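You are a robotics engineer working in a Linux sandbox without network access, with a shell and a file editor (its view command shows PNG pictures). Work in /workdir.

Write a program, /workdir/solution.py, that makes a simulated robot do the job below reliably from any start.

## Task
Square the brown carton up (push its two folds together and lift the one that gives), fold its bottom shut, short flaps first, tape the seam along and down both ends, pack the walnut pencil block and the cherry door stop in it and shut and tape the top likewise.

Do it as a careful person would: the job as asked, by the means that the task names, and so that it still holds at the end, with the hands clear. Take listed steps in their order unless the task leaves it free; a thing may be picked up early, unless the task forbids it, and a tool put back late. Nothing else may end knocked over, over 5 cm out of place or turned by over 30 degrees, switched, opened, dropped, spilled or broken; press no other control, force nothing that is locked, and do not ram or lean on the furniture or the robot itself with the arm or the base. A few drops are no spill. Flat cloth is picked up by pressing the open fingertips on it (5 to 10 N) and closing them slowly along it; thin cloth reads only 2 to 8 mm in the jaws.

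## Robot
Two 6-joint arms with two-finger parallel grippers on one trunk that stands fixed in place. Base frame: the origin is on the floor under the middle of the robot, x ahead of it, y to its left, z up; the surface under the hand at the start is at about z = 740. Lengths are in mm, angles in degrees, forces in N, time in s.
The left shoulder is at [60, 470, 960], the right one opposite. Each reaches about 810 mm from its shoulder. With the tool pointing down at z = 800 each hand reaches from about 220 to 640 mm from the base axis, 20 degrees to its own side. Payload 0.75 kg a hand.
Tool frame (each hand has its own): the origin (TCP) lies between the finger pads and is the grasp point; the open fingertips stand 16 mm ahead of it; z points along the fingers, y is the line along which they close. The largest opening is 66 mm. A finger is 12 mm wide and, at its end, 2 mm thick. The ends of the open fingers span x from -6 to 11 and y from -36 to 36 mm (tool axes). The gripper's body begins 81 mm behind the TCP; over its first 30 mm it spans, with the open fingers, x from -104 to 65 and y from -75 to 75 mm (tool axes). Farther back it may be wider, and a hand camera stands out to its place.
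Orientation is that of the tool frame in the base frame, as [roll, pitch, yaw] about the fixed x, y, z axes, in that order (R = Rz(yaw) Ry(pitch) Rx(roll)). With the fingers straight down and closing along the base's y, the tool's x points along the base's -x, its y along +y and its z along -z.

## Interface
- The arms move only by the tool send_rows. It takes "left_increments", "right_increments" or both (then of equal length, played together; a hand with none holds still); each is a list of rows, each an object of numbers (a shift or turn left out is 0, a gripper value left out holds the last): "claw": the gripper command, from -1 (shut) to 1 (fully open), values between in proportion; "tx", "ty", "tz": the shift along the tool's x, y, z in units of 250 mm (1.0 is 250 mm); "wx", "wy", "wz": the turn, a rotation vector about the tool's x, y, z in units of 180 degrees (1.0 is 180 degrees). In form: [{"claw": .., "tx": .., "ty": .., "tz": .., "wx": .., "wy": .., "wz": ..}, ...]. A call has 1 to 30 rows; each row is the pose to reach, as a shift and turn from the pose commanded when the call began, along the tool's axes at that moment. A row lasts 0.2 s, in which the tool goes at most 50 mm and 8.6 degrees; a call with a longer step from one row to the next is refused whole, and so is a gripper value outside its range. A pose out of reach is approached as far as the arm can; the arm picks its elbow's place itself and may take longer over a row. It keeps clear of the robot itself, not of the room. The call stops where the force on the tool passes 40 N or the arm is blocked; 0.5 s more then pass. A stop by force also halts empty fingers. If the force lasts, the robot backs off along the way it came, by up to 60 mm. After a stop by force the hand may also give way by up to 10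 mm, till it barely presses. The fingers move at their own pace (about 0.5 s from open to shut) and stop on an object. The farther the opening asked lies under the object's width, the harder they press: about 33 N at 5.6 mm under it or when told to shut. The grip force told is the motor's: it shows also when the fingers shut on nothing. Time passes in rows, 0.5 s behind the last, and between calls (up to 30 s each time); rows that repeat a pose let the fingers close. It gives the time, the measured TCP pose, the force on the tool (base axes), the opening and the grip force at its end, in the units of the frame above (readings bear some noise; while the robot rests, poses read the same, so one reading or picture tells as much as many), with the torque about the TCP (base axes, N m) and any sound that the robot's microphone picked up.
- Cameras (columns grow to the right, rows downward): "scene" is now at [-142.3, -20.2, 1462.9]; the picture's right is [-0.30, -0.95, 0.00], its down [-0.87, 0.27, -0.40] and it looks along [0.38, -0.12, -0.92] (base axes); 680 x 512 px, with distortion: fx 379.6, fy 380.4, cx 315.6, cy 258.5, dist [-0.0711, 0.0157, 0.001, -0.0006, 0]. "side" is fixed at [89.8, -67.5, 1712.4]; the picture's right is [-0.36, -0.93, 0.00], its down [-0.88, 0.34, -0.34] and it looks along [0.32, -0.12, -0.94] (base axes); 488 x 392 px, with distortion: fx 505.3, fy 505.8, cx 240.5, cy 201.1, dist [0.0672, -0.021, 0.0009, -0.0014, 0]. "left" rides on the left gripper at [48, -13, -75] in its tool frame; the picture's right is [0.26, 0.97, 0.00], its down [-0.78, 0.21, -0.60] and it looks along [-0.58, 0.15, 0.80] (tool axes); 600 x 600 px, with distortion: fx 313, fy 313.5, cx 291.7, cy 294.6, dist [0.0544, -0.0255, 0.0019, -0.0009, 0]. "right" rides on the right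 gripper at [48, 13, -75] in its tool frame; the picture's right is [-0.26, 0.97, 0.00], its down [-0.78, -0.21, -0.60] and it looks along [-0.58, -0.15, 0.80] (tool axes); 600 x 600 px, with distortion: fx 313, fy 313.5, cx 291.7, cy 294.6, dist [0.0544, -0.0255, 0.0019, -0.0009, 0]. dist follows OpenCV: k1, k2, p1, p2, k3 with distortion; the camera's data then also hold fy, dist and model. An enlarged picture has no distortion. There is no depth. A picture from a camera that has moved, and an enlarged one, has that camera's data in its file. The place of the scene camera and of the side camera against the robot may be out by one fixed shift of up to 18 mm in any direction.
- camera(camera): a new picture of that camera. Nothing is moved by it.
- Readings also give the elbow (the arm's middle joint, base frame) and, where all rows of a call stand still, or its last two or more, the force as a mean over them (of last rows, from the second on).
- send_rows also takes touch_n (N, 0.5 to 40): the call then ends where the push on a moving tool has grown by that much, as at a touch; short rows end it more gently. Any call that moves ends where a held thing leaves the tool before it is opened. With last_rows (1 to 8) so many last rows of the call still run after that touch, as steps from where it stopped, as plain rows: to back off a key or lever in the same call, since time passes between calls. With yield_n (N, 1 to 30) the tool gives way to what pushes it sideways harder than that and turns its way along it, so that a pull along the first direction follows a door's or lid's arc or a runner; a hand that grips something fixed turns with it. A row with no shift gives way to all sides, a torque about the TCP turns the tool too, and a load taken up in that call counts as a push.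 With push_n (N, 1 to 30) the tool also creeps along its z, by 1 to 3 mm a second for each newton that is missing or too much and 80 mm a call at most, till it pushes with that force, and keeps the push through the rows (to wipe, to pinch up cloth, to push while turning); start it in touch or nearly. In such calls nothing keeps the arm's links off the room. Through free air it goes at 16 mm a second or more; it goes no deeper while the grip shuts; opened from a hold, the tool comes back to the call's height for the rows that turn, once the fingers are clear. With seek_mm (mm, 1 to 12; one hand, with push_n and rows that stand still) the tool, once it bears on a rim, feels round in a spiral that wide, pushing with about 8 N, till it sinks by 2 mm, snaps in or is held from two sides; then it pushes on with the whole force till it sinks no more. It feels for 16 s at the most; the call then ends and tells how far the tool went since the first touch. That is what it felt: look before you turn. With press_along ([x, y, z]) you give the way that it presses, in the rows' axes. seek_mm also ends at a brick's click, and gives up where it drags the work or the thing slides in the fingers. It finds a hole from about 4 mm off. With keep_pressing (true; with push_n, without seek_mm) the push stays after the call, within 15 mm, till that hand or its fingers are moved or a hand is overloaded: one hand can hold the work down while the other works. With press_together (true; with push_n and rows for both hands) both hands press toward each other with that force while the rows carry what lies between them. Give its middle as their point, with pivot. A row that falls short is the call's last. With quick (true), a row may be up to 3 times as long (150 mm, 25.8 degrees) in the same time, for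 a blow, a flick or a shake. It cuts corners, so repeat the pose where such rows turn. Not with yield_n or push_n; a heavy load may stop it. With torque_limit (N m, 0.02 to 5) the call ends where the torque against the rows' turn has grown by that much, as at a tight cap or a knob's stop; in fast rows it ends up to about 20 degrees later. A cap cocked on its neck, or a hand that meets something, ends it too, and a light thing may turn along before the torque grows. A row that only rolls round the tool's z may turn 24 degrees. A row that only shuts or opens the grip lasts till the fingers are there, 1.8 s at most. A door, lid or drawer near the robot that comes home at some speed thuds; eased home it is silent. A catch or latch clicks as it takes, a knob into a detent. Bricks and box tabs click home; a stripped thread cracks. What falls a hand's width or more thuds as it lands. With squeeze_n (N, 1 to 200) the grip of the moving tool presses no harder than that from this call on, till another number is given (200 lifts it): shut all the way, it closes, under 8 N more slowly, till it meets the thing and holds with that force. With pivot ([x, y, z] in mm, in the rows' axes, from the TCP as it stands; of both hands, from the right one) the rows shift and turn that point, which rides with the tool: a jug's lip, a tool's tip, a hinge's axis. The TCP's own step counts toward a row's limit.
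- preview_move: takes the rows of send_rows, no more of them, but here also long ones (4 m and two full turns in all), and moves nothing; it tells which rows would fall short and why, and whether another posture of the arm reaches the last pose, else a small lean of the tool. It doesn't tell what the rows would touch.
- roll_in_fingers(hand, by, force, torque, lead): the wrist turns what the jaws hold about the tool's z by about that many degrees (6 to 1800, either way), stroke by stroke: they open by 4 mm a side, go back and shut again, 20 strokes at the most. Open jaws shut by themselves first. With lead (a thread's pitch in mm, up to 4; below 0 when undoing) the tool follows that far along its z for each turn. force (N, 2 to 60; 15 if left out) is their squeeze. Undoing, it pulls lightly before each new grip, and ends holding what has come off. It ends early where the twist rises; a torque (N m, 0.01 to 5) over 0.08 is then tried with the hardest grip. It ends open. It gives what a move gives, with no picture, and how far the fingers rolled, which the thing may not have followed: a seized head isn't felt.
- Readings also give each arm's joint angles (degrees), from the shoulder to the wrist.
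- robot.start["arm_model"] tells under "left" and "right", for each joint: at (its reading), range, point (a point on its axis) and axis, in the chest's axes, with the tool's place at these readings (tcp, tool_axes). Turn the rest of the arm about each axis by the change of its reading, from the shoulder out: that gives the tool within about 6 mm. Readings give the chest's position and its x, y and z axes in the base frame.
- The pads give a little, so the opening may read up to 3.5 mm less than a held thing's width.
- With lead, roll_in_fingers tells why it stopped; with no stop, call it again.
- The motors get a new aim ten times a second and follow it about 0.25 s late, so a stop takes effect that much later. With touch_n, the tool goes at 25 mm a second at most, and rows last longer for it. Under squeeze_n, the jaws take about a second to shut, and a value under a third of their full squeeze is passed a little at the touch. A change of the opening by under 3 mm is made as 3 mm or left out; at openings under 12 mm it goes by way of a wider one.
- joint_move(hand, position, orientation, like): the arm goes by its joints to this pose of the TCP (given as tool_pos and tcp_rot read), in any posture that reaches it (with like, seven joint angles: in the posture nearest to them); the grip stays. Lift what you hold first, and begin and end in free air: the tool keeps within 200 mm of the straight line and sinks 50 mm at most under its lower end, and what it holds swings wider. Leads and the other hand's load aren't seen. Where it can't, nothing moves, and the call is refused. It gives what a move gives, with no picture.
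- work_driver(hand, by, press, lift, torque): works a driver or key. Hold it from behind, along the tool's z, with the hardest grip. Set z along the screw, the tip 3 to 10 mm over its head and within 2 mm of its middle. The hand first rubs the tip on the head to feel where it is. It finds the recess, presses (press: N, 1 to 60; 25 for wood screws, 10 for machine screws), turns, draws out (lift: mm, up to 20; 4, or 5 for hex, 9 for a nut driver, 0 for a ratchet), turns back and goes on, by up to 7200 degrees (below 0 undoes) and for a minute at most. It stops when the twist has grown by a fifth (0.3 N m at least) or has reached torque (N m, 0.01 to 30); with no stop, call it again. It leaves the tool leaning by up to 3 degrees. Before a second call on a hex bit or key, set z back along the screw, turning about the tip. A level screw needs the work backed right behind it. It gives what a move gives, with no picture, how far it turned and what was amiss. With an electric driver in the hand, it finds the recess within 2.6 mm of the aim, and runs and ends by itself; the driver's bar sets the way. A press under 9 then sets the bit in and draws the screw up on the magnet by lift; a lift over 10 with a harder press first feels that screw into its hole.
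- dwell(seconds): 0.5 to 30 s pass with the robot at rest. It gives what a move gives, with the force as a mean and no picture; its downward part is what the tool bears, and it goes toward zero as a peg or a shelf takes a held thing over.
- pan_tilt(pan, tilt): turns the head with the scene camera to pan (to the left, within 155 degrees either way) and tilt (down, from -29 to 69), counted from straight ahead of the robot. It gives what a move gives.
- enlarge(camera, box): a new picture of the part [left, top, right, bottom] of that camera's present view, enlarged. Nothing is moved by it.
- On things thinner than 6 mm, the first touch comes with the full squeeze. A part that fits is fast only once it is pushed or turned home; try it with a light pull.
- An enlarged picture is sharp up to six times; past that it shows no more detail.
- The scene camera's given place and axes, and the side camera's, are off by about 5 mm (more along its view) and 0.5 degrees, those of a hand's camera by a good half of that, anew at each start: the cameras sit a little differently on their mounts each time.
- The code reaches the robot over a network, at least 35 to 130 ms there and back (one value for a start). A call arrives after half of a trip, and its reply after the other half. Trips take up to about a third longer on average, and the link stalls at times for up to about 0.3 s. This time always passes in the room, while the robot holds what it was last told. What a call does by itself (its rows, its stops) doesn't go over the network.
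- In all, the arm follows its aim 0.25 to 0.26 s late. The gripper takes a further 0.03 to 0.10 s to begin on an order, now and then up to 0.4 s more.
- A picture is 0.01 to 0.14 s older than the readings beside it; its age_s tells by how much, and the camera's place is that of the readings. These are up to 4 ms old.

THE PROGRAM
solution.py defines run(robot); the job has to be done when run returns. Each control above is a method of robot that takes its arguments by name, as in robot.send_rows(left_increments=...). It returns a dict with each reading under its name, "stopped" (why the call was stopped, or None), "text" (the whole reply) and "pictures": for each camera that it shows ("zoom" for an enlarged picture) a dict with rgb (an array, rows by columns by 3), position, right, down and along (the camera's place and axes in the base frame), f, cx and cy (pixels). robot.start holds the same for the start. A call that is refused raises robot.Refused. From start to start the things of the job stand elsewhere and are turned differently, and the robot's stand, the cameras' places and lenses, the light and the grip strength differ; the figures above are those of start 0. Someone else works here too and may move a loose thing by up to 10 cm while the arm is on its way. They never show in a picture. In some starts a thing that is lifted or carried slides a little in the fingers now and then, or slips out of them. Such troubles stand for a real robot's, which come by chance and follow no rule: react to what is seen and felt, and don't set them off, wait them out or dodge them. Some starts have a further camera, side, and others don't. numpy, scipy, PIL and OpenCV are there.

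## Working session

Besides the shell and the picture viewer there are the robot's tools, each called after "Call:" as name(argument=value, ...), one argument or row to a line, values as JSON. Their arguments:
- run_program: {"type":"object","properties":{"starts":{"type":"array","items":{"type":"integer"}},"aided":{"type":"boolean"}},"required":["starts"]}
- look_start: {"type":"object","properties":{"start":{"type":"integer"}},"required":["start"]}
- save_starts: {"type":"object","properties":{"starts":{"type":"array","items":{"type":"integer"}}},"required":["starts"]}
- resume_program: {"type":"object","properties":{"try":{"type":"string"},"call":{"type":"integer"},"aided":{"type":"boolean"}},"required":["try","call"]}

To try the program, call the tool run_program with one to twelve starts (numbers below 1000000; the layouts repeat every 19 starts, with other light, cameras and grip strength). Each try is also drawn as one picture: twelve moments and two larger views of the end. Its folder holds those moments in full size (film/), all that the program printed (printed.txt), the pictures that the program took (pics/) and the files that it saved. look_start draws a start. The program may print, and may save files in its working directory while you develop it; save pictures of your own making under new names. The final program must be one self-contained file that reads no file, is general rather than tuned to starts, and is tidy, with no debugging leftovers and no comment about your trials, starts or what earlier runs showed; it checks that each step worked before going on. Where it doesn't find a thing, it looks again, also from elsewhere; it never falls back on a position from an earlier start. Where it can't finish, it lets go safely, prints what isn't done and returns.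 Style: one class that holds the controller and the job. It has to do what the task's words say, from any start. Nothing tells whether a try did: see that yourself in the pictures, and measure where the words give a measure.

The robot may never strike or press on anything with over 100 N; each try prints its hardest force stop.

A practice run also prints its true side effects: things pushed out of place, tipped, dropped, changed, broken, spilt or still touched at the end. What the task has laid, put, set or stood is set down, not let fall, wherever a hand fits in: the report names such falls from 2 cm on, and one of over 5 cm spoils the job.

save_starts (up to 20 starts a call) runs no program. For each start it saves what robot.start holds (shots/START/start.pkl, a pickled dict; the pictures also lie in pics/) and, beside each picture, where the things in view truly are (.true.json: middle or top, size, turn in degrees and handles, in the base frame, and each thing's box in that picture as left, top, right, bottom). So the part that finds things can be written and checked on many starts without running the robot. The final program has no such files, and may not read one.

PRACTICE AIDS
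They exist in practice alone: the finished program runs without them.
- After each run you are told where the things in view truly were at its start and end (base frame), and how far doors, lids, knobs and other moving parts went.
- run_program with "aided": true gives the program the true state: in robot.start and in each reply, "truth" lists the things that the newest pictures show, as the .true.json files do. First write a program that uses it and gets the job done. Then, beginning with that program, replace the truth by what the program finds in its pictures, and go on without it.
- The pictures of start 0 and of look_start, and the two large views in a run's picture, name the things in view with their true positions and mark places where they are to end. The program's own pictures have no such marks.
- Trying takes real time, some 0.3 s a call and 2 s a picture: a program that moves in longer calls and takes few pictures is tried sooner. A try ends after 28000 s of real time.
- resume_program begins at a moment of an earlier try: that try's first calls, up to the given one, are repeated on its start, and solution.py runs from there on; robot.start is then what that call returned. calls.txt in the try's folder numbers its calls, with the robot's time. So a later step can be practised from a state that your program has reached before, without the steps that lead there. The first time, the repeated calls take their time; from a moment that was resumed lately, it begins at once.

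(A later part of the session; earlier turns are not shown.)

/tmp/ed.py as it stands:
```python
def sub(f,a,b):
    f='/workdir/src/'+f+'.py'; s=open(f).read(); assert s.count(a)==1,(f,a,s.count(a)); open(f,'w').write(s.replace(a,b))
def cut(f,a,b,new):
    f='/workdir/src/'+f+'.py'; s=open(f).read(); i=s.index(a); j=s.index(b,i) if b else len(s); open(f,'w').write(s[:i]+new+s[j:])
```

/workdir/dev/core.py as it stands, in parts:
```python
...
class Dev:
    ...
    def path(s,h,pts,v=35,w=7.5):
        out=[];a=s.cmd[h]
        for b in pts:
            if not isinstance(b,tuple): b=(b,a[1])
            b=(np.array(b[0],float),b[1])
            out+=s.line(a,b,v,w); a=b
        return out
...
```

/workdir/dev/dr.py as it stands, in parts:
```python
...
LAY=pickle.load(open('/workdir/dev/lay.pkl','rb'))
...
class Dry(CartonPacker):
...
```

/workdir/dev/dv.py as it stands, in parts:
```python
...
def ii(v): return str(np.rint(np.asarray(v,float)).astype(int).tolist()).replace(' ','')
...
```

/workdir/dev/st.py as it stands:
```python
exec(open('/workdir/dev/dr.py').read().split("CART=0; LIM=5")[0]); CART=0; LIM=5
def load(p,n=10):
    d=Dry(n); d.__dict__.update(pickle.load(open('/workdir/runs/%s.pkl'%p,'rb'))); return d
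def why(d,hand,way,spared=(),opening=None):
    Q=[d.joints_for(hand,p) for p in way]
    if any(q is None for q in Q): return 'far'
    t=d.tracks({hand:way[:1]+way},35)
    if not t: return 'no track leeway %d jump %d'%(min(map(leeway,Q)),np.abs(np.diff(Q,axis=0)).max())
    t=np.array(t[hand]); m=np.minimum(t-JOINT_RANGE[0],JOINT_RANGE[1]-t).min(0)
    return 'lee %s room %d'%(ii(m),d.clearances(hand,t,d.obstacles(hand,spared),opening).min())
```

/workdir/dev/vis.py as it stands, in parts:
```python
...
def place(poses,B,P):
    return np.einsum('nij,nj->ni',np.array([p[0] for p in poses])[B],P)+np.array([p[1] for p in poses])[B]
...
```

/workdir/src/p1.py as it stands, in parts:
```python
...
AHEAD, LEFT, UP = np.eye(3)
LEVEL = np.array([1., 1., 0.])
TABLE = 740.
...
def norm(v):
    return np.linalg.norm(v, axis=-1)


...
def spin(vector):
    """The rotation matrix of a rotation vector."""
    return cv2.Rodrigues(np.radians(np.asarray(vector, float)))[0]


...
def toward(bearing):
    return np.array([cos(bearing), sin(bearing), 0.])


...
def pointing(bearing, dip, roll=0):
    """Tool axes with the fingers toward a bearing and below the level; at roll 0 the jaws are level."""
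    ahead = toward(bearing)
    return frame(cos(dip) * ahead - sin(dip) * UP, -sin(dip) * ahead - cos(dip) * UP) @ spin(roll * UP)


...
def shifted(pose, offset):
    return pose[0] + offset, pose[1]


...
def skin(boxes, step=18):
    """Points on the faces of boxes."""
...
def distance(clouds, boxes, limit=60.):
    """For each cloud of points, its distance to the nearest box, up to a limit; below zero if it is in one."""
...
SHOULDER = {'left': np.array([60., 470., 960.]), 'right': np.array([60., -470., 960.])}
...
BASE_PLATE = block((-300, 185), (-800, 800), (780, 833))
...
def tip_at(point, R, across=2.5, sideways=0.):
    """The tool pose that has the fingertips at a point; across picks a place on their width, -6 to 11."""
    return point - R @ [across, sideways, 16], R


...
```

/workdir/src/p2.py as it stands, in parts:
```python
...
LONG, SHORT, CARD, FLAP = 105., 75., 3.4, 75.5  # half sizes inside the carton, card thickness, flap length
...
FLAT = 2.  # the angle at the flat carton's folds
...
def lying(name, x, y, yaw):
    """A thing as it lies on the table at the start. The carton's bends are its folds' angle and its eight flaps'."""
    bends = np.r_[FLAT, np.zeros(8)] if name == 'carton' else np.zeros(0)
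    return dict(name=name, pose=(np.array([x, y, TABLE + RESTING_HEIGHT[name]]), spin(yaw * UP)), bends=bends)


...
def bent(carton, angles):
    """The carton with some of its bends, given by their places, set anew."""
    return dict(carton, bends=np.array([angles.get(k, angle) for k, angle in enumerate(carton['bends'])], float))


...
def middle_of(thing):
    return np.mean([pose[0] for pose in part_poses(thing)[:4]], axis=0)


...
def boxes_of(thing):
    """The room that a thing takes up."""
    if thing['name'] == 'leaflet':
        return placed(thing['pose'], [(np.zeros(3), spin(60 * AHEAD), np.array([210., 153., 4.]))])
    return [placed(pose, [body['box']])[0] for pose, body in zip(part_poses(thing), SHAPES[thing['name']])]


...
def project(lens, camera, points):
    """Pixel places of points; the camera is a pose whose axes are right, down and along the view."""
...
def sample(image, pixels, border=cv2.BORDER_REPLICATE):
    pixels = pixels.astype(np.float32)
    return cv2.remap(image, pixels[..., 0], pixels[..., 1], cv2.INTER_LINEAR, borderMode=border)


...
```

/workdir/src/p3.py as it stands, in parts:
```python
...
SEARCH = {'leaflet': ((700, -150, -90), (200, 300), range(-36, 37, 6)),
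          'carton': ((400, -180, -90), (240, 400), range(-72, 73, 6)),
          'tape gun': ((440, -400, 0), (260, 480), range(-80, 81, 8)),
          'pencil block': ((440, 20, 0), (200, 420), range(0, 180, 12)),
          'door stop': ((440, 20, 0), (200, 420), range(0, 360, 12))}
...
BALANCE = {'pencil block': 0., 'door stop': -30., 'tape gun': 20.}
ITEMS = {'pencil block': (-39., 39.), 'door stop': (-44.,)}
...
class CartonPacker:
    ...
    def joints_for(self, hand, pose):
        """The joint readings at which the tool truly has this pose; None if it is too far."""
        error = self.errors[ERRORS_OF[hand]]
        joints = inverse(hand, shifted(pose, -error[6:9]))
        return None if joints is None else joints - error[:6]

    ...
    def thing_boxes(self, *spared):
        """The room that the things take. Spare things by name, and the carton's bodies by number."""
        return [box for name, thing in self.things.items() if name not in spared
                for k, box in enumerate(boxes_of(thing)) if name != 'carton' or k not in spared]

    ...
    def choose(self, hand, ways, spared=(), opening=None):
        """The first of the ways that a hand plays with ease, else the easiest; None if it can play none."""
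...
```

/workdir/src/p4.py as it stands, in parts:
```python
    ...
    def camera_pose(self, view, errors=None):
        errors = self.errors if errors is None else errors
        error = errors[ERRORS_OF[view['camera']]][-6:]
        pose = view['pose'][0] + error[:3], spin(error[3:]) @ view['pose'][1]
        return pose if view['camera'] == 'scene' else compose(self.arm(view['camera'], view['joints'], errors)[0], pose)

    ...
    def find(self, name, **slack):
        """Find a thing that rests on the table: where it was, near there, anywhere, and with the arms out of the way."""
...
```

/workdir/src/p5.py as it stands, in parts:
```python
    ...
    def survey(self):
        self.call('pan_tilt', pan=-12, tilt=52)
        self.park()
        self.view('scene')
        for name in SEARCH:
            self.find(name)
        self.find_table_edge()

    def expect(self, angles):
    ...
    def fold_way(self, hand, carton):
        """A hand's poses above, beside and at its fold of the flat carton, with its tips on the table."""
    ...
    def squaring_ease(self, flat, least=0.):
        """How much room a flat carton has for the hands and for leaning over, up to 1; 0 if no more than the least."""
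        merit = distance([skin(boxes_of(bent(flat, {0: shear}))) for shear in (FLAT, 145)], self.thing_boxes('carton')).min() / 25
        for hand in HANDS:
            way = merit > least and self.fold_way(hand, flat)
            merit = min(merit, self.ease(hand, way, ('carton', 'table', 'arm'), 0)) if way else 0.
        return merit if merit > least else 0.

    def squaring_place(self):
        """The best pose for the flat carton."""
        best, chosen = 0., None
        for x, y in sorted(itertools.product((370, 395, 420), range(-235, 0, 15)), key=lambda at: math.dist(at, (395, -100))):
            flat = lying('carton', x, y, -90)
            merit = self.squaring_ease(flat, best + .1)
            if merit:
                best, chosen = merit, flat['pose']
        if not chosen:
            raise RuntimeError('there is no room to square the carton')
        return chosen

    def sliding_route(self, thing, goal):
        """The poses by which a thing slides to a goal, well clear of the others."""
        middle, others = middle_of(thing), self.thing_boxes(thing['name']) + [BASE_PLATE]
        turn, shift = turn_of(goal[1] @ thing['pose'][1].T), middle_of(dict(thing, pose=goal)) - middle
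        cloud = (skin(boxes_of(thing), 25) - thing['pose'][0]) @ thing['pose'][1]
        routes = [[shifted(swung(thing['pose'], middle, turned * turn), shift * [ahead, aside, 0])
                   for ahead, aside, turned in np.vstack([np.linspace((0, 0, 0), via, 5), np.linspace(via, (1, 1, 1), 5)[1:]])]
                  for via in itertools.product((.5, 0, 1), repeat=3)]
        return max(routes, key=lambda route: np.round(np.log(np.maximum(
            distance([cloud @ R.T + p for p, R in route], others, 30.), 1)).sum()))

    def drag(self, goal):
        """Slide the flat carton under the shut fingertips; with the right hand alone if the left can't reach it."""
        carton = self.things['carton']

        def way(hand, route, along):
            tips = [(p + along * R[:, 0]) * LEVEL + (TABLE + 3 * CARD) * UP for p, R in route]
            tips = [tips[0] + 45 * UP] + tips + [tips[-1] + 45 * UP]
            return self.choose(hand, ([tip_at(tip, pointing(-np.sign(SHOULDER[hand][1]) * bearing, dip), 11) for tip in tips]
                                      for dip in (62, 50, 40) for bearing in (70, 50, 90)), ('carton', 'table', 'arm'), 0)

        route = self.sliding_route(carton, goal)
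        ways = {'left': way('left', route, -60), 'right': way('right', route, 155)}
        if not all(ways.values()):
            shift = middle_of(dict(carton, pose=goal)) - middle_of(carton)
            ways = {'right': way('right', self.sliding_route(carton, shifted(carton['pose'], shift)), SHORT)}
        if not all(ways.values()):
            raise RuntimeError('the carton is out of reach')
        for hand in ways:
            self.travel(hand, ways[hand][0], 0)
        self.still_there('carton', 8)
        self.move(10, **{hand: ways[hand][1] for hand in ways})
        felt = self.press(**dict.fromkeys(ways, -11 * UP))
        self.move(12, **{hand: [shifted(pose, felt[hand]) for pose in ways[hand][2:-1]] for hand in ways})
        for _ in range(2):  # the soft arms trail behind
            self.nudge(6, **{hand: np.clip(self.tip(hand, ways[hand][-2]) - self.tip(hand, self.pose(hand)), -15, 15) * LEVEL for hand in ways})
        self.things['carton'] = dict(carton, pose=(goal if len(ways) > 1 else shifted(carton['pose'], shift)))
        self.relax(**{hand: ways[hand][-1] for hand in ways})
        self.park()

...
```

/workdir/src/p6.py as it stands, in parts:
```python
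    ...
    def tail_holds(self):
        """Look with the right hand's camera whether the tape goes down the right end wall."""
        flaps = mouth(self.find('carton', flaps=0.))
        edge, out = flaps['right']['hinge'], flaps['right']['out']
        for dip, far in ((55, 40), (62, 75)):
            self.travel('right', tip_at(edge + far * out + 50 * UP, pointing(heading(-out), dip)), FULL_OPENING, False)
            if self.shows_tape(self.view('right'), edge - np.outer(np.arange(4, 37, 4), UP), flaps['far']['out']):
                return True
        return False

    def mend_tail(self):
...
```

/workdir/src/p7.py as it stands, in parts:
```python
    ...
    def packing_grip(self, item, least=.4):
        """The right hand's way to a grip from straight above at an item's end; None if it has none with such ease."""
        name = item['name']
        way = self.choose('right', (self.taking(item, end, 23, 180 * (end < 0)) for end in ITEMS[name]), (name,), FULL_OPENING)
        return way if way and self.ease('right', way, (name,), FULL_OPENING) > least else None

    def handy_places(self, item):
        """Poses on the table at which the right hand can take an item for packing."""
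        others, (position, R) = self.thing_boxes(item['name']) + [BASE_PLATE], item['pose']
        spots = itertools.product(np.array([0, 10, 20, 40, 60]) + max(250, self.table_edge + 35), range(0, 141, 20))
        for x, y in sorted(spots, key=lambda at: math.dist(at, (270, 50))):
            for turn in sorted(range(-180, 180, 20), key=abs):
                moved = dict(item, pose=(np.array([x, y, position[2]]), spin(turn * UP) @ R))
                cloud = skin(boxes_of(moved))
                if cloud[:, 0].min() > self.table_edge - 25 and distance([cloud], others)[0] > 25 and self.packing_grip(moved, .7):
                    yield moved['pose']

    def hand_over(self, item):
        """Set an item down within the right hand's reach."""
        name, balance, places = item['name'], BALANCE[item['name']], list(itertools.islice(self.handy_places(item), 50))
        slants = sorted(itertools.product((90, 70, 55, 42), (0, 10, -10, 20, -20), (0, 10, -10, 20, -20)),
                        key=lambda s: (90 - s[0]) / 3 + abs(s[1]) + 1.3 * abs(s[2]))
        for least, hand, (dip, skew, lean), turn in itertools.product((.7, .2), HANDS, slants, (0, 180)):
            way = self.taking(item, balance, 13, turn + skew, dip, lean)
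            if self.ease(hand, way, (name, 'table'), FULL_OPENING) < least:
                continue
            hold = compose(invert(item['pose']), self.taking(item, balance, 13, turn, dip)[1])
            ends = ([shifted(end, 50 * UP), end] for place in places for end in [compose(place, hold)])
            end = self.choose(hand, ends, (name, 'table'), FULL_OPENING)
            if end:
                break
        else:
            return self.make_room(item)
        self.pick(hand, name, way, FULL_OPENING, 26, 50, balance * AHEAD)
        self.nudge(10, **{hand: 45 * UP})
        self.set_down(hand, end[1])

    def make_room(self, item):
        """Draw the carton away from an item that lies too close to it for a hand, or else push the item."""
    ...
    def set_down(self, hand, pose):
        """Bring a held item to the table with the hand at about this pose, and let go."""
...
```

```bash
cd /workdir; cat src/p4.py; cat dev/dr.py
```

```text
    # ------------------------------------------------------------ looking

    def view(self, camera, thing=None):
        """Take a picture. The scene camera's is enlarged around the thing, if one is given."""
        if camera == 'scene' and thing:
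            pixels = project(self.overview['lens'], self.camera_pose(self.overview), np.vstack(corners_of(thing)))
            size = np.array(self.overview['log'].shape[1::-1])
            half = size * np.clip(((np.ptp(pixels, axis=0) + 50) / size).max(), 1 / 5, 1) / 2
            centre = np.clip((pixels.min(0) + pixels.max(0)) / 2, half, size - half)
            box = np.rint(np.r_[centre - half, centre + half]).astype(int).tolist()
            picture = self.call('enlarge', camera=camera, box=box)['pictures']['zoom']
        else:
            picture = self.call('camera', camera=camera)['pictures'][camera]
        U, _, V = np.linalg.svd(np.column_stack([picture['right'], picture['down'], picture['along']]))
        lens = (picture['f'], picture.get('fy', picture['f']), picture['cx'], picture['cy'], *picture.get('dist', [0] * 4)[:4])
        view = dict(camera=camera, log=log_colours(picture['rgb']), lens=lens, pose=(np.array(picture['position']), U @ V))
        view['screens'] = [BASE_PLATE] + self.thing_boxes(*[thing['name']] if thing else SEARCH)
        for hand in HANDS:
            view['screens'] += self.arm_boxes(hand)[:6 if hand == camera else None]
        if camera in HANDS:
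            view['joints'] = self.joints(camera)
            view['pose'] = compose(invert(forward(camera, view['joints'])[0]), view['pose'])
            return view
        if not thing:
            self.overview = dict(view, cast=self.colour_cast(view))
        return dict(view, log=view['log'] - self.overview['cast'])

    def colour_cast(self, view):
        """How the head's picture differs from the usual in brightness and colour, told by the robot's grey base plate."""
        plate = np.array(list(itertools.product((60, 100, 140), range(-250, 251, 50), [833.])))
        colours = sample(view['log'], project(view['lens'], self.camera_pose(view), plate)[None])[0]
        return (np.median(colours, axis=0) - (4.27, 0, 0)).astype(np.float32)

    def camera_pose(self, view, errors=None):
        errors = self.errors if errors is None else errors
        error = errors[ERRORS_OF[view['camera']]][-6:]
        pose = view['pose'][0] + error[:3], spin(error[3:]) @ view['pose'][1]
        return pose if view['camera'] == 'scene' else compose(self.arm(view['camera'], view['joints'], errors)[0], pose)

    def fitted(self, views, thing, spread):
        """The thing as it best fits the pictures, and how well. spread tells how it may differ from the guess."""
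        views = [dict(view, seen_from=self.camera_pose(view)) for view in views]
        spread = np.diag(spread) if np.ndim(spread) == 1 else spread
        result = fit(views, lambda x, view: (varied(thing, x), view['seen_from']), np.zeros(len(spread)), spread)
        return varied(thing, result['x']), result['match']

    @staticmethod
    def slack(thing, shift=7., turn=3., lift=1., tilt=.3, folds=.3, flaps=.5):
        """A spread for a fit. flaps counts for the carton's upper flaps, if it stands."""
        spread = [shift, shift, lift, tilt, tilt, turn]
        if thing['name'] == 'carton':
            top_up = thing['pose'][1][2, 1]
            spread += [folds] + [flaps if top_up < .7 else .5] * 4 + [flaps if top_up > -.7 else .5] * 4
        return np.array(spread)

    def flaps_swept(self, views, carton):
        """Try each upper flap through its whole range; their edges are too faint to guide the fit of the whole."""
        def merit(guess):
            probes = [probe(view, lambda x, v: (guess, self.camera_pose(v)), np.zeros(1), np.zeros((1, 1))) for view in views]
            return sum((polish([p], np.zeros(1), 1.5)[2] - .4).sum() for p in probes if p)

        for side in ('near', 'far', 'left', 'right'):
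            flap = mouth(carton)[side]
            if side in HANDS and mouth(carton)['far']['angle'] > 60:  # it is covered
                continue
            angles = np.arange(-24, 126 if side in HANDS else 94, 3.)
            if side == 'near' or flap['angle'] < 12:  # the near one looks the same beyond 50 degrees, and none shuts by itself
                angles = angles[(angles > 50) == (flap['angle'] > 50)]
            best = max(angles, key=lambda angle: merit(bent(carton, {flap['index']: angle})) - abs(angle - flap['angle']) / 25)
            carton = bent(carton, {flap['index']: best})
        return carton

    def see(self, name, camera='scene', resting=True, **slack):
        """Look at a thing where it is expected, and note how it is; tells whether it was there."""
        guess = grounded(self.things[name]) if resting else self.things[name]
        views = [self.view(camera, guess)]
        if camera in HANDS:  # from so near, glare changes the colours
            guess = dict(guess, colour=any_colour)
        thing, match = self.fitted(views, guess, self.slack(guess, **slack))
        if slack.get('flaps', 0) > 5 and abs(thing['pose'][1][2, 1]) > .7 and match > .25:
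            thing, match = self.fitted(views, self.flaps_swept(views, thing), self.slack(thing, 1., .5, .5, .1, .5, 1.5))
        if match >= LEAST_MATCH[name]:
            self.things[name] = dict(self.things[name], pose=thing['pose'], bends=thing['bends'])
        return match >= LEAST_MATCH[name]

    def search(self, guesses, reach, turns, view, **slack):
        """Search a picture for a thing around guesses of it; tells whether it was found. A match that would be
        mostly hidden counts for little."""
        name, camera = guesses[0]['name'], self.camera_pose(view)
        slack = dict(slack, shift=20. if name == 'leaflet' else 9., turn=5., lift=2.)
        view = dict(view, screens=view['screens'] + self.thing_boxes(name))
        tried = [self.fitted([view], place, self.slack(place, **slack)) for guess in guesses
                 for place in likely_places(view, camera, guess, reach, turns)]
        tried = [(thing, match * ramp(shadowed(skin(boxes_of(thing)), camera[0], view['screens']).mean(), .9, .5)) for thing, match in tried]
        thing, match = max(tried, key=lambda found: found[1])
        if match >= LEAST_MATCH[name]:
            self.things[name] = thing
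        return match >= LEAST_MATCH[name]

    def guesses_of(self, name):
        """How a known thing may now lie, apart from a shift and a turn: the carton may have sprung or rolled."""
        thing = grounded(self.things[name])
        if name != 'carton':
            return [thing]
        if not self.squared:
            return [thing] + [bent(thing, {0: shear}) for shear in (FLAT, 20, 40, 60, 80, 100)]
        return [grounded(dict(thing, pose=swung(thing['pose'], middle_of(thing), roll * thing['pose'][1][:, 0]))) for roll in (0, 90, -90)]

    def find(self, name, **slack):
        """Find a thing that rests on the table: where it was, near there, anywhere, and with the arms out of the way."""
        for attempt in range(3):
            known, (place, reach, turns) = name in self.things, SEARCH[name]
            if known and self.see(name, **slack):
                return self.things[name]
            view, searches = self.view('scene'), [([lying(name, *place)], reach, turns)]
            if known:
                searches = [(self.guesses_of(name), (150, 150), range(-48, 49, 8))]
                searches += [(ways_to_lie(name, *place), reach, range(0, 360, 12))] * (name != 'carton')
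            if any(self.search(*search, view, **slack) and self.see(name, **slack) for search in searches):
                return self.things[name]
            self.stand_aside(attempt)
        raise RuntimeError('the %s is not to be seen' % name)

    def stand_aside(self, attempt):
        """Take the free hands out of the head's view, to another place each time."""
        for hand in HANDS:
            if not self.held[hand] and not self.push[hand].any():
                self.travel(hand, shifted(PARKED[hand], attempt * (np.sign(SHOULDER[hand][1]) * 110 * LEFT + 40 * UP)), exact=False)

    def still_there(self, name, tolerance=5., cameras=('scene',), **slack):
        """Look again just before touching a thing, till a camera shows it; fail if it was moved meanwhile."""
        before = self.things[name]
        seen = any(self.see(name, camera, **slack) for camera in cameras)
        if not seen or self.steps(before['pose'], self.things[name]['pose'], tolerance, tolerance) > 1:
            raise RuntimeError('the %s is no longer where it was' % name)

    def find_table_edge(self):
        """How near to the robot the table reaches: a little nearer than its green mat, or than the nearest thing."""
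        view, lines = self.view('scene'), np.arange(400, 195, -5.)
        points = np.array([[(x, y, TABLE) for y in range(-600, 301, 10)] for x in lines])
        green = (sample(view['log'], project(view['lens'], self.camera_pose(view), points))[..., 1] < -.1).sum(1) > 8
        self.table_edge = min([*lines[np.logical_and.accumulate(green)]] + [middle_of(thing)[0] for thing in self.things.values()]) - 25

    def calibrate(self, count):
        """Find the errors of the arms' readings and of the cameras from views of the flat carton."""
        carton, size = self.find('carton'), len(self.errors)
        views = [self.view('scene', carton)]
        for hand in HANDS:
            for bearing, dip, roll in CALIBRATION_VIEWS[hand][:count]:
                R, side = pointing(bearing, dip, roll), np.sign(SHOULDER[hand][1])
                way = self.choose(hand, ([tip_at(middle_of(carton) + side * aside * LEFT - far * R[:, 2], R)]
                                         for aside in (40, 110, 180) for far in (150, 200, 260, 330)
                                         if far * sin(dip) > 105), opening=FULL_OPENING)
                if way:
                    self.travel(hand, way[0], FULL_OPENING, exact=False)
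                    views.append(self.view(hand, carton))
            self.park(hand)
            self.still_there('carton', 4.)

        def model(x, view):
            camera, wobble = self.camera_pose(view, x[:size]), x[size + 15:]
            return varied(carton, x[size:size + 15]), (camera[0] + wobble[:3], spin(wobble[3:]) @ camera[1])

        start = np.r_[self.errors, np.zeros(21)]
        prior = block_diag(np.linalg.cholesky(self.errors_cov), np.diag(self.slack(carton, 25., 2., 0., 0., .2, 0.)), np.zeros((6, 6)))
        x, cov, good = start, prior @ prior.T, []
        for view in views:
            sizes, modes = np.linalg.eigh(cov[:-6, :-6])
            spread = block_diag(modes * np.sqrt(np.where(sizes > 1e-6, sizes, 0)), np.diag([1.] * 3 + [.2] * 3))
            result = fit([view], model, np.r_[x[:-6], np.zeros(6)], spread, 3)
            if result['match'] > LEAST_MATCH['carton']:
                x, cov = result['x'], result['cov']
                good.append(view['camera'])
        if any(good.count(hand) < (sum(view['camera'] == hand for view in views) + 1) // 3 for hand in HANDS):
            raise RuntimeError('too few good views of the carton')
        self.errors, self.errors_cov = x[:size], cov[:size, :size]
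        self.calibrated.update(camera for camera in good if good.count(camera) > 1)
        self.things['carton'] = varied(carton, x[size:size + 15])

import sys,pickle,glob,traceback,time
exec(compile(''.join(open(f).read() for f in sorted(glob.glob('/workdir/src/p[1-9].py'))),'job','exec'))
np.set_printoptions(precision=1,suppress=True,linewidth=220)
LAY=pickle.load(open('/workdir/dev/lay.pkl','rb'))
def ii(v): return str(np.rint(np.asarray(v,float)).astype(int).tolist()).replace(' ','')
EDGE=pickle.load(open('/workdir/dev/edge.pkl','rb'))
class Rob:
    Refused=KeyError
    def __init__(s,n): s.start={k:v for k,v in pickle.load(open(f'/workdir/shots/{n}/start.pkl','rb')).items() if k!='pictures'}
    def __getattr__(s,k): return lambda **a:dict(stopped=None,text='heard: rip snap')
class Dry(CartonPacker):
    def __init__(s,n): super().__init__(Rob(n)); s.lay=LAY[n]; s.nn=n; s.worst={}; s.rows=0; s.log=[]
    def view(s,*a): return None
    def see(s,name,*a,**k): return True
    def find(s,name,**k):
        if name not in s.things: s.things[name]=lying(name,*s.lay[name])
        return s.things[name]
    def calibrate(s,c): pass
    def shows_tape(s,*a): return True
    def lies_inside(s,name):
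        c=s.things['carton']; m=middle_of(c)*LEVEL+TABLE*UP; s.travel('right', tip_at(m + 215 * UP, pointing(heading(mouth(c)['far']['out']), 105)), FULL_OPENING, False); s.things[name]=lying(name,m[0],m[1]+25,0); return True
    def search(s,g,*a,**k): s.things[g[0]['name']]=g[0]; return True
    def see_gun(s,*c):
        s.call('dwell')
    def find_table_edge(s): s.table_edge=EDGE[s.nn]
    def pick(s,h,name,*a): s.target=name; super().pick(h,name,*a); s.log.append('%s%s'%(h[0],name[0]))
    def grasp(s,h,a,b): s.grip(**{h:0.}); s.reading[h+'_gripper_width']=(a+b)/2
    def follow(s,tracks,push=None,opening=None):
        s.opening.update(opening or {}); f=sys._getframe(1)
        while f.f_code.co_name in('move','nudge','bear','grip','relax','press','grasp','travel','park'): f=f.f_back
        key='%s:%d'%(f.f_code.co_name,f.f_lineno-f.f_code.co_firstlineno); N=max(map(len,tracks.values())); s.rows+=N+3
        for k in sorted(set(list(range(0,N,2))+[N-1])):
            for h,t in tracks.items():
                s.goal[h]=t[min(k,len(t)-1)]; s.reading[h+'_joint angles']=np.insert(s.goal[h],2,0)
                if not s.held[h] and h in(opening or {}): s.reading[h+'_gripper_width']=s.opening[h]
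            s.call('dwell')
            for h in tracks:
                q=[s.goal[h]]; m=dict(joint=leeway(q[0]),pitch=q[0][4]-4)
                m['arm']=s.clearances(h,q,s.arm_boxes(HANDS[h=='left']))[0]/2
                m['things']=s.clearances(h,q,[BASE_PLATE]+s.thing_boxes('carton',s.holds(h),getattr(s,'target',None)))[0]/2
                body=hand_skin(h,round(s.opening[h])); body=body[body[:,2]<-30]; p,R=s.pose(h)
                m['body']=distance([body@R.T+p],[TABLE_TOP]+(boxes_of(s.things['carton']) if 'carton' in s.things and CART else []))[0]/2
                for kk,v in m.items():
                    v=v*2 if kk in('arm','things','body') else v
                    if v<(LIM*2 if kk in('arm','things','body') else LIM): s.worst[(key,h[0],kk)]=min(v,s.worst.get((key,h[0],kk),99))
        s.push.update(push or {})
CART=0; LIM=5
if __name__=='__main__':
    exec(sys.argv[2] if len(sys.argv)>2 else '')
    allw={}
    for n in eval(sys.argv[1]):
        d=Dry(n); t0=time.time(); out=[]
        try:
            for words,*steps in d.plan():
                for st in steps:
                    st(); nm=getattr(st,'func',st).__name__
                    if nm in('bring_near','stand_up','roll_over'): out.append(ii(middle_of(d.things['carton'])[:2]))
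        except RuntimeError as e:
            tb=traceback.extract_tb(e.__traceback__); out.append('FAIL %s %s'%(e,['%s:%d'%(t.name,t.lineno) for t in tb[1:]]))
        print(n,'%.0fs rows %d'%(time.time()-t0,d.rows),*out,*[l for l in d.log if l!='rt'])
        for k,v in d.worst.items(): allw.setdefault(k,[]).append((round(v),n))
    for k,v in allw.items(): print(*k,len(v),sorted(v)[:4])
```

```bash
cd /workdir; cat > /tmp/a.py <<'E'
exec(open('/workdir/dev/st.py').read())
from multiprocessing import Pool
def f(n):
    d=Dry(n); d.survey(); g=d.squaring_place(); c=dict(d.things['carton'],pose=g)
    w=d.fold_way('left',c)
    return '%d(%d) goal %s ease %.2f left %s edge %d'%(n,n%19,ii(g[0][:2]),d.squaring_ease(c),ii(d.joints_for('left',w[2])),d.table_edge)+' '+' '.join('%s%s'%(k[0],ii(v)) for k,v in d.lay.items())
print(sorted(LAY))
with Pool(8) as p: print(*p.map(f,sorted({n%19:n for n in LAY}.values(),key=lambda n:n%19)),sep='\n')
E
python3 /tmp/a.py; nproc; grep -n "def pick" -A28 src/p6.py; grep -n "def draw_carton" -A28 src/p6.py
```

```text
[0, 1, 2, 3, 4, 5, 6, 7, 8, 9, 10, 11, 12, 13, 14, 15, 16, 17, 18]
0(0) goal [395,-190] ease 1.00 left [53,55,70,40,25,31] edge 215 c[345,-280,-90] p[436,89,95] d[293,77,-125] t[365,-630,0] l[645,-280,-90]
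1(1) goal [395,-220] ease 1.00 left [63,58,64,-24,23,124] edge 250 c[377,-370,-54] p[551,74,132] d[350,52,126] t[491,-648,-12] l[737,-290,-90]
2(2) goal [370,-10] ease 0.98 left [34,44,94,52,51,-31] edge 210 c[369,-103,-67] p[475,256,136] d[298,239,174] t[395,-408,-20] l[691,-48,-81]
3(3) goal [395,-160] ease 0.96 left [52,51,80,49,23,-160] edge 220 c[434,-149,-112] p[444,143,-122] d[318,141,-94] t[437,-577,21] l[695,-117,-105]
4(4) goal [370,-205] ease 0.64 left [56,55,71,38,23,35] edge 195 c[391,-243,-88] p[467,45,-92] d[304,158,-165] t[415,-580,0] l[673,-231,-90]
5(5) goal [395,-100] ease 1.00 left [46,45,93,66,22,-2] edge 205 c[340,-39,-66] p[469,221,-94] d[339,231,16] t[432,-519,7] l[702,-95,-93]
6(6) goal [370,-235] ease 1.00 left [58,59,61,30,27,45] edge 255 c[383,-276,-82] p[554,-10,-149] d[387,123,87] t[436,-621,5] l[745,-267,-93]
7(7) goal [370,-100] ease 0.53 left [45,47,88,59,36,-11] edge 215 c[461,-126,-114] p[488,200,41] d[315,141,-133] t[420,-485,8] l[684,-134,-102]
8(8) goal [420,-100] ease 0.95 left [39,59,61,44,60,-12] edge 260 c[433,-178,-96] p[540,187,-60] d[377,154,-57] t[471,-513,-3] l[737,-291,-84]
9(9) goal [395,-100] ease 1.00 left [46,45,93,66,22,-2] edge 310 c[478,-9,-113] p[533,277,61] d[430,298,-73] t[552,-438,20] l[804,-79,-88]
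10(10) goal [370,-160] ease 0.51 left [49,53,74,50,38,3] edge 210 c[396,-148,-96] p[483,112,60] d[347,109,14] t[428,-499,-1] l[708,-186,-99]
11(11) goal [395,-100] ease 1.00 left [46,45,93,66,22,-2] edge 255 c[343,-165,-82] p[503,279,158] d[378,283,-92] t[479,-474,1] l[731,-18,-82]
12(12) goal [370,-175] ease 0.95 left [55,50,81,48,20,-156] edge 260 c[418,-196,-77] p[548,84,-54] d[403,97,-24] t[493,-542,20] l[742,-208,-86]
13(13) goal [395,-70] ease 0.95 left [44,42,99,73,22,-11] edge 250 c[426,-46,-87] p[554,272,1] d[388,235,-28] t[457,-419,-5] l[732,-39,-98]
14(14) goal [370,-70] ease 0.68 left [46,40,104,80,20,-18] edge 200 c[345,-130,-90] p[415,200,-90] d[293,263,162] t[365,-480,0] l[621,-123,-90]
15(15) goal [395,-100] ease 1.00 left [41,56,69,46,56,-14] edge 245 c[445,-130,-90] p[553,168,-99] d[381,168,78] t[465,-480,0] l[702,-113,-91]
16(16) goal [370,-190] ease 0.99 left [56,52,76,43,21,-150] edge 300 c[504,-338,-92] p[579,45,11] d[408,71,-91] t[474,-683,-3] l[768,-303,-94]
17(17) goal [395,-100] ease 1.00 left [41,56,69,46,56,-14] edge 260 c[473,-161,-96] p[560,239,33] d[387,183,-175] t[446,-501,-15] l[735,-166,-87]
18(18) goal [395,-175] ease 1.00 left [48,58,63,45,43,8] edge 210 c[405,-165,-94] p[480,151,-35] d[310,54,175] t[415,-580,0] l[675,-226,-91]
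2
183:    def pick(self, hand, name, way, opening, least, most, centre=np.zeros(3)):
184-        """Come along a way to a thing, and take hold of it. The jaws turn it square, with the given centre between them."""
185-        self.travel(hand, way[0], opening)
186-        self.still_there(name, 7., ('scene', hand))
187-        self.move(10, **{hand: way[1]})
188-        self.settle(hand)
189-        self.grasp(hand, least, most)
190-        pose = compose(invert(self.pose(hand)), self.things[name]['pose'])
191-        across = pose[1][:, np.abs(pose[1][1]).argmax()]
192-        pose = swung(pose, PADS, np.degrees(np.cross(across * np.sign(across[1]), LEFT)))
193-        self.held[hand], self.taken_at[hand] = (name, shifted(pose, -LEFT * (pose[0] + pose[1] @ centre))), way[1]
194-
195-    def gun_pivot(self):
196-        """How far the gun has swung in the fingers: 0 across them as it lay, 90 in line with them."""
197-        nose = self.held['right'][1][1][:, 0]
198-        return heading((-nose[0], nose[2]))
199-
200-    @staticmethod
201-    def rearing(pose, turn=0., shift=np.zeros(3), until=62):
202-        """The gun's poses while it rears up on its nose, till it hangs free. Until a tilt, it also turns and shifts by so much."""
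203-        nose, across = (pose[0] + pose[1] @ NOSE) * LEVEL + TABLE * UP, np.cross(UP, pose[1][:, 0])
204-        return [shifted(swung(swung(pose, nose, tilt * across), nose, turn * share ** 2 * UP), share * shift + lift * UP)
205-                for tilt, lift in ((0, 0), (12, 0), (24, 0), (36, 0), (48, 0), (62, 0), (76, 8), (80, 40))
206-                for share in [min(1, tilt / until)]]
207-
208-    @staticmethod
209-    def leading(poses, grip, swing):
210-        """The hand's poses for those of the rearing gun, which swings so far in the fingers while its weight turns it."""
211-        return [compose(pose, invert(swung(grip, PADS, swing * min(1, k / 4) * LEFT))) for k, pose in enumerate(poses)]
32:    def draw_carton(self, shift):
33-        """Slide the open carton over the table by its right flap."""
34-        flap = self.flaps()['right']
35-        way = self.pinch_short_flap(flap, [(flap['angle'], 0, shift), (flap['angle'], 56, shift)])
36-        self.move(6, right=way[0])
37-        self.things['carton'] = dict(self.things['carton'], pose=shifted(self.things['carton']['pose'], shift))
38-        self.grip(right=36.)
39-        self.move(15, right=way[1])
40-        self.park()
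41-        self.find('carton', shift=12., turn=6.)
42-
43-    def crease_short_flaps(self):
44-        """Pinch each short flap and bend it in; pushing on upright ones would fold the whole carton flat."""
45-        for side in ('left', 'right'):
46-            flap = self.flaps()[side]
47-            if flap['angle'] > 12:
48-                continue
49-            way = self.pinch_short_flap(flap, [(angle,) for angle in np.linspace(flap['angle'], 52, 7)[1:]] + [(26,), (26, 56)])
50-            self.move(8, {'right': -3 * UP}, right=way[:-2])
51-            self.call('dwell', seconds=1.5)
52-            self.move(10, {'right': 0 * UP}, right=way[-2])
53-            self.grip(right=36.)
54-            self.expect({flap['index']: 23})
55-            self.move(15, right=way[-1])
56-
57-    def fold_short_flaps(self):
58-        """Push both short flaps in at once, and hold them so far down that they stay level."""
59-        for attempt in range(5):
60-            flaps = self.flaps()
```

```bash
cd /workdir; cp -r src /tmp/src_bak_114; cat /tmp/ed.py; grep -n "def distance" -A14 src/p1.py; grep -n "def sample" -A10 src/p2.py; grep -n "def log_colours" -A8 src/p2.py; cat > /tmp/e.py <<'E'
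import sys; sys.path.insert(0,'/tmp'); from ed import *
sub('p7','''    def handy_places(self, item):
        """Poses on the table at which the right hand can take an item for packing."""
        others, (position, R) = self.thing_boxes(item['name']) + [BASE_PLATE], item['pose']
        spots = itertools.product(np.array([0, 10, 20, 40, 60]) + max(250, self.table_edge + 35), range(0, 141, 20))
        for x, y in sorted(spots, key=lambda at: math.dist(at, (270, 50))):
            for turn in sorted(range(-180, 180, 20), key=abs):
                moved = dict(item, pose=(np.array([x, y, position[2]]), spin(turn * UP) @ R))
                cloud = skin(boxes_of(moved))
                if cloud[:, 0].min() > self.table_edge - 25 and distance([cloud], others)[0] > 25 and self.packing_grip(moved, .7):
                    yield moved['pose']

    def hand_over(self, item):
        """Set an item down within the right hand's reach."""
        name, balance, places = item['name'], BALANCE[item['name']], list(itertools.islice(self.handy_places(item), 50))
''','''    def free_places(self, item, spots, room):
        """The item as it would lie at these spots, turned ever farther, wherever it has so much room."""
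        others, (position, R) = self.thing_boxes(item['name']) + [BASE_PLATE], item['pose']
        for (x, y), turn in itertools.product(spots, sorted(range(-180, 180, 20), key=abs)):
            moved = dict(item, pose=(np.array([x, y, position[2]]), spin(turn * UP) @ R))
            cloud = skin(boxes_of(moved))
            if cloud[:, 0].min() > self.table_edge - 25 and distance([cloud], others)[0] > room:
                yield moved

    def hand_over(self, item):
        """Bring an item within the right hand's reach."""
        spots = itertools.product(np.array([0, 10, 20, 40, 60]) + max(250, self.table_edge + 35), range(0, 141, 20))
        places = self.free_places(item, sorted(spots, key=lambda at: math.dist(at, (270, 50))), 25)
        if not self.carry(item, (place for place in places if self.packing_grip(place, .7))):
            self.make_room(item)

    def carry(self, item, places):
        """Set an item down at one of these places; tells whether a hand could."""
        name, balance, places = item['name'], BALANCE[item['name']], [place['pose'] for place in itertools.islice(places, 50)]
''')
sub('p7','''            return self.make_room(item)
''','''            return False
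''')
sub('p7','''        self.set_down(hand, end[1])
''','''        self.set_down(hand, end[1])
        return True
''')
sub('p5','''    def sliding_route(''','''    def clear_table(self):
        """Set items aside on bare table, if they keep the carton from coming within easy reach of both hands."""
        for name in SEARCH:
            self.find(name)
        view, swept = self.view('scene'), [skin(boxes_of(bent(lying('carton', 395, -130, -90), {0: shear}))) for shear in (FLAT, 145)]
        disc = np.array([far * toward(bearing) for far in (20, 45, 70, 95) for bearing in range(0, 360, 15)])

        def cost(spot):
            colours = sample(view['log'], project(view['lens'], self.camera_pose(view), (*spot, TABLE) + disc[None]))[0]
            return 2000 * colours[:, 1:].std(0).sum() + math.dist(spot, (350, 250))

        spots = sorted(itertools.product(self.table_edge + np.arange(70, 200, 25), range(200, 351, 25)), key=cost)
        for name in sorted(ITEMS, key=lambda name: distance(swept, boxes_of(self.things[name])).min()):
            goal = self.squaring_place()
            if not goal or goal[0][1] < -180:
                self.carry(self.find(name), self.free_places(self.things[name], spots, 55))
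                self.find(name, shift=12., turn=8.)

    def sliding_route(''')
sub('p5','''        """The best pose for the flat carton."""''','''        """The best pose for the flat carton; None if it has no room."""''')
sub('p5','''        if not chosen:
            raise RuntimeError('there is no room to square the carton')
        return chosen
''','''        return chosen
''')
sub('p5','''        for name in SEARCH:
            self.find(name)
        goal = self.squaring_place()
        for attempt''','''        self.clear_table()
        goal = self.squaring_place()
        if not goal:
            raise RuntimeError('there is no room to square the carton')
        for attempt''')
cut('p5','''        """Slide the flat carton under''','''        if not all(ways.values()):
            raise RuntimeError('the carton is out of reach')''','''        """Slide the flat carton under the shut fingertips. They hold best when they stand steeply, so the right hand
        works alone until the left one can reach the carton like that."""
        carton = self.things['carton']
        route, shift = self.sliding_route(carton, goal), middle_of(dict(carton, pose=goal)) - middle_of(carton)

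        def way(hand, route, along, dips=(62, 50, 40)):
            tips = [(p + along * R[:, 0]) * LEVEL + (TABLE + 3 * CARD) * UP for p, R in route]
            tips = [tips[0] + 45 * UP] + tips + [tips[-1] + 45 * UP]
            return self.choose(hand, ([tip_at(tip, pointing(-np.sign(SHOULDER[hand][1]) * bearing, dip), 11) for tip in tips]
                                      for dip in dips for bearing in (70, 50, 90)), ('carton', 'table', 'arm'), 0)

        left = way('left', route, -60, (62,)) or way('left', route, -85, (62, 56)) or norm(shift) < 25 and way('left', route, -85)
        ways = {'left': left, 'right': way('right', route, 155)}
        if not all(ways.values()):
            ways = {'right': way('right', self.sliding_route(carton, shifted(carton['pose'], shift)), SHORT)}
''')
E
python3 /tmp/e.py; grep -n "def drag" -A36 src/p5.py
```

```text
def sub(f,a,b):
    f='/workdir/src/'+f+'.py'; s=open(f).read(); assert s.count(a)==1,(f,a,s.count(a)); open(f,'w').write(s.replace(a,b))
def cut(f,a,b,new):
    f='/workdir/src/'+f+'.py'; s=open(f).read(); i=s.index(a); j=s.index(b,i) if b else len(s); open(f,'w').write(s[:i]+new+s[j:])
123:def distance(clouds, boxes, limit=60.):
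124-    """For each cloud of points, its distance to the nearest box, up to a limit; below zero if it is in one."""
125-    clouds = np.asarray(clouds)
126-    least, low, high = np.full(len(clouds), limit), clouds.min(1), clouds.max(1)
127-    for middle, R, half in boxes:
128-        extent = np.abs(R) @ half + limit
129-        near = ((low < middle + extent) & (high > middle - extent)).all(1)
130-        if near.any():
131-            out = np.abs((clouds[near] - middle) @ R) - half
132-            least[near] = np.minimum(least[near], (norm(np.maximum(out, 0)) + np.minimum(out.max(-1), 0)).min(1))
133-    return least
134-
135-
136-# ---------------------------------------------------------------- the robot's build
137-
204:def sample(image, pixels, border=cv2.BORDER_REPLICATE):
205-    pixels = pixels.astype(np.float32)
206-    return cv2.remap(image, pixels[..., 0], pixels[..., 1], cv2.INTER_LINEAR, borderMode=border)
207-
208-
209-def hidden(points, eye, normals, offsets):
210-    """Which points a convex body, given by its face planes, hides from the eye."""
211-    out, slope = points @ normals.T + offsets, (eye - points) @ normals.T
212-    slope[np.abs(slope) < 1e-9] = 1e-9
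213-    at = -out / slope
214-    return np.maximum(np.where(slope < 0, at, 0).max(1), 2 / norm(eye - points)) < np.where(slope > 0, at, 1).min(1)
183:def log_colours(rgb):
184-    """Brightness, red over green and green over blue, as logarithms: the ratios hardly change with the light.
185-    Where the red is overexposed, it is guessed from the rest."""
186-    smooth = cv2.GaussianBlur(rgb.astype(np.float32), (0, 0), .8)
187-    r, g, b = np.log(smooth + 6).transpose(2, 0, 1)
188-    excess = r - g - .55 * (g - b)
189-    return np.dstack([(r + g + b) / 3, r - g + ramp(smooth[..., 0], 240, 254) * np.maximum(1.5 * excess, -excess), g - b])
190-
191-
76:    def drag(self, goal):
77-        """Slide the flat carton under the shut fingertips. They hold best when they stand steeply, so the right hand
78-        works alone until the left one can reach the carton like that."""
79-        carton = self.things['carton']
80-        route, shift = self.sliding_route(carton, goal), middle_of(dict(carton, pose=goal)) - middle_of(carton)
81-
82-        def way(hand, route, along, dips=(62, 50, 40)):
83-            tips = [(p + along * R[:, 0]) * LEVEL + (TABLE + 3 * CARD) * UP for p, R in route]
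84-            tips = [tips[0] + 45 * UP] + tips + [tips[-1] + 45 * UP]
85-            return self.choose(hand, ([tip_at(tip, pointing(-np.sign(SHOULDER[hand][1]) * bearing, dip), 11) for tip in tips]
86-                                      for dip in dips for bearing in (70, 50, 90)), ('carton', 'table', 'arm'), 0)
87-
88-        left = way('left', route, -60, (62,)) or way('left', route, -85, (62, 56)) or norm(shift) < 25 and way('left', route, -85)
89-        ways = {'left': left, 'right': way('right', route, 155)}
90-        if not all(ways.values()):
91-            ways = {'right': way('right', self.sliding_route(carton, shifted(carton['pose'], shift)), SHORT)}
92-        if not all(ways.values()):
93-            raise RuntimeError('the carton is out of reach')
94-        for hand in ways:
95-            self.travel(hand, ways[hand][0], 0)
96-        self.still_there('carton', 8)
97-        self.move(10, **{hand: ways[hand][1] for hand in ways})
98-        felt = self.press(**dict.fromkeys(ways, -11 * UP))
99-        self.move(12, **{hand: [shifted(pose, felt[hand]) for pose in ways[hand][2:-1]] for hand in ways})
100-        for _ in range(2):  # the soft arms trail behind
101-            self.nudge(6, **{hand: np.clip(self.tip(hand, ways[hand][-2]) - self.tip(hand, self.pose(hand)), -15, 15) * LEVEL for hand in ways})
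102-        self.things['carton'] = dict(carton, pose=(goal if len(ways) > 1 else shifted(carton['pose'], shift)))
103-        self.relax(**{hand: ways[hand][-1] for hand in ways})
104-        self.park()
105-
106-    def bring_near(self):
107-        """Bring the flat carton to where both hands reach its folds."""
108-        self.clear_table()
109-        goal = self.squaring_place()
110-        if not goal:
111-            raise RuntimeError('there is no room to square the carton')
112-        for attempt in range(5):
```

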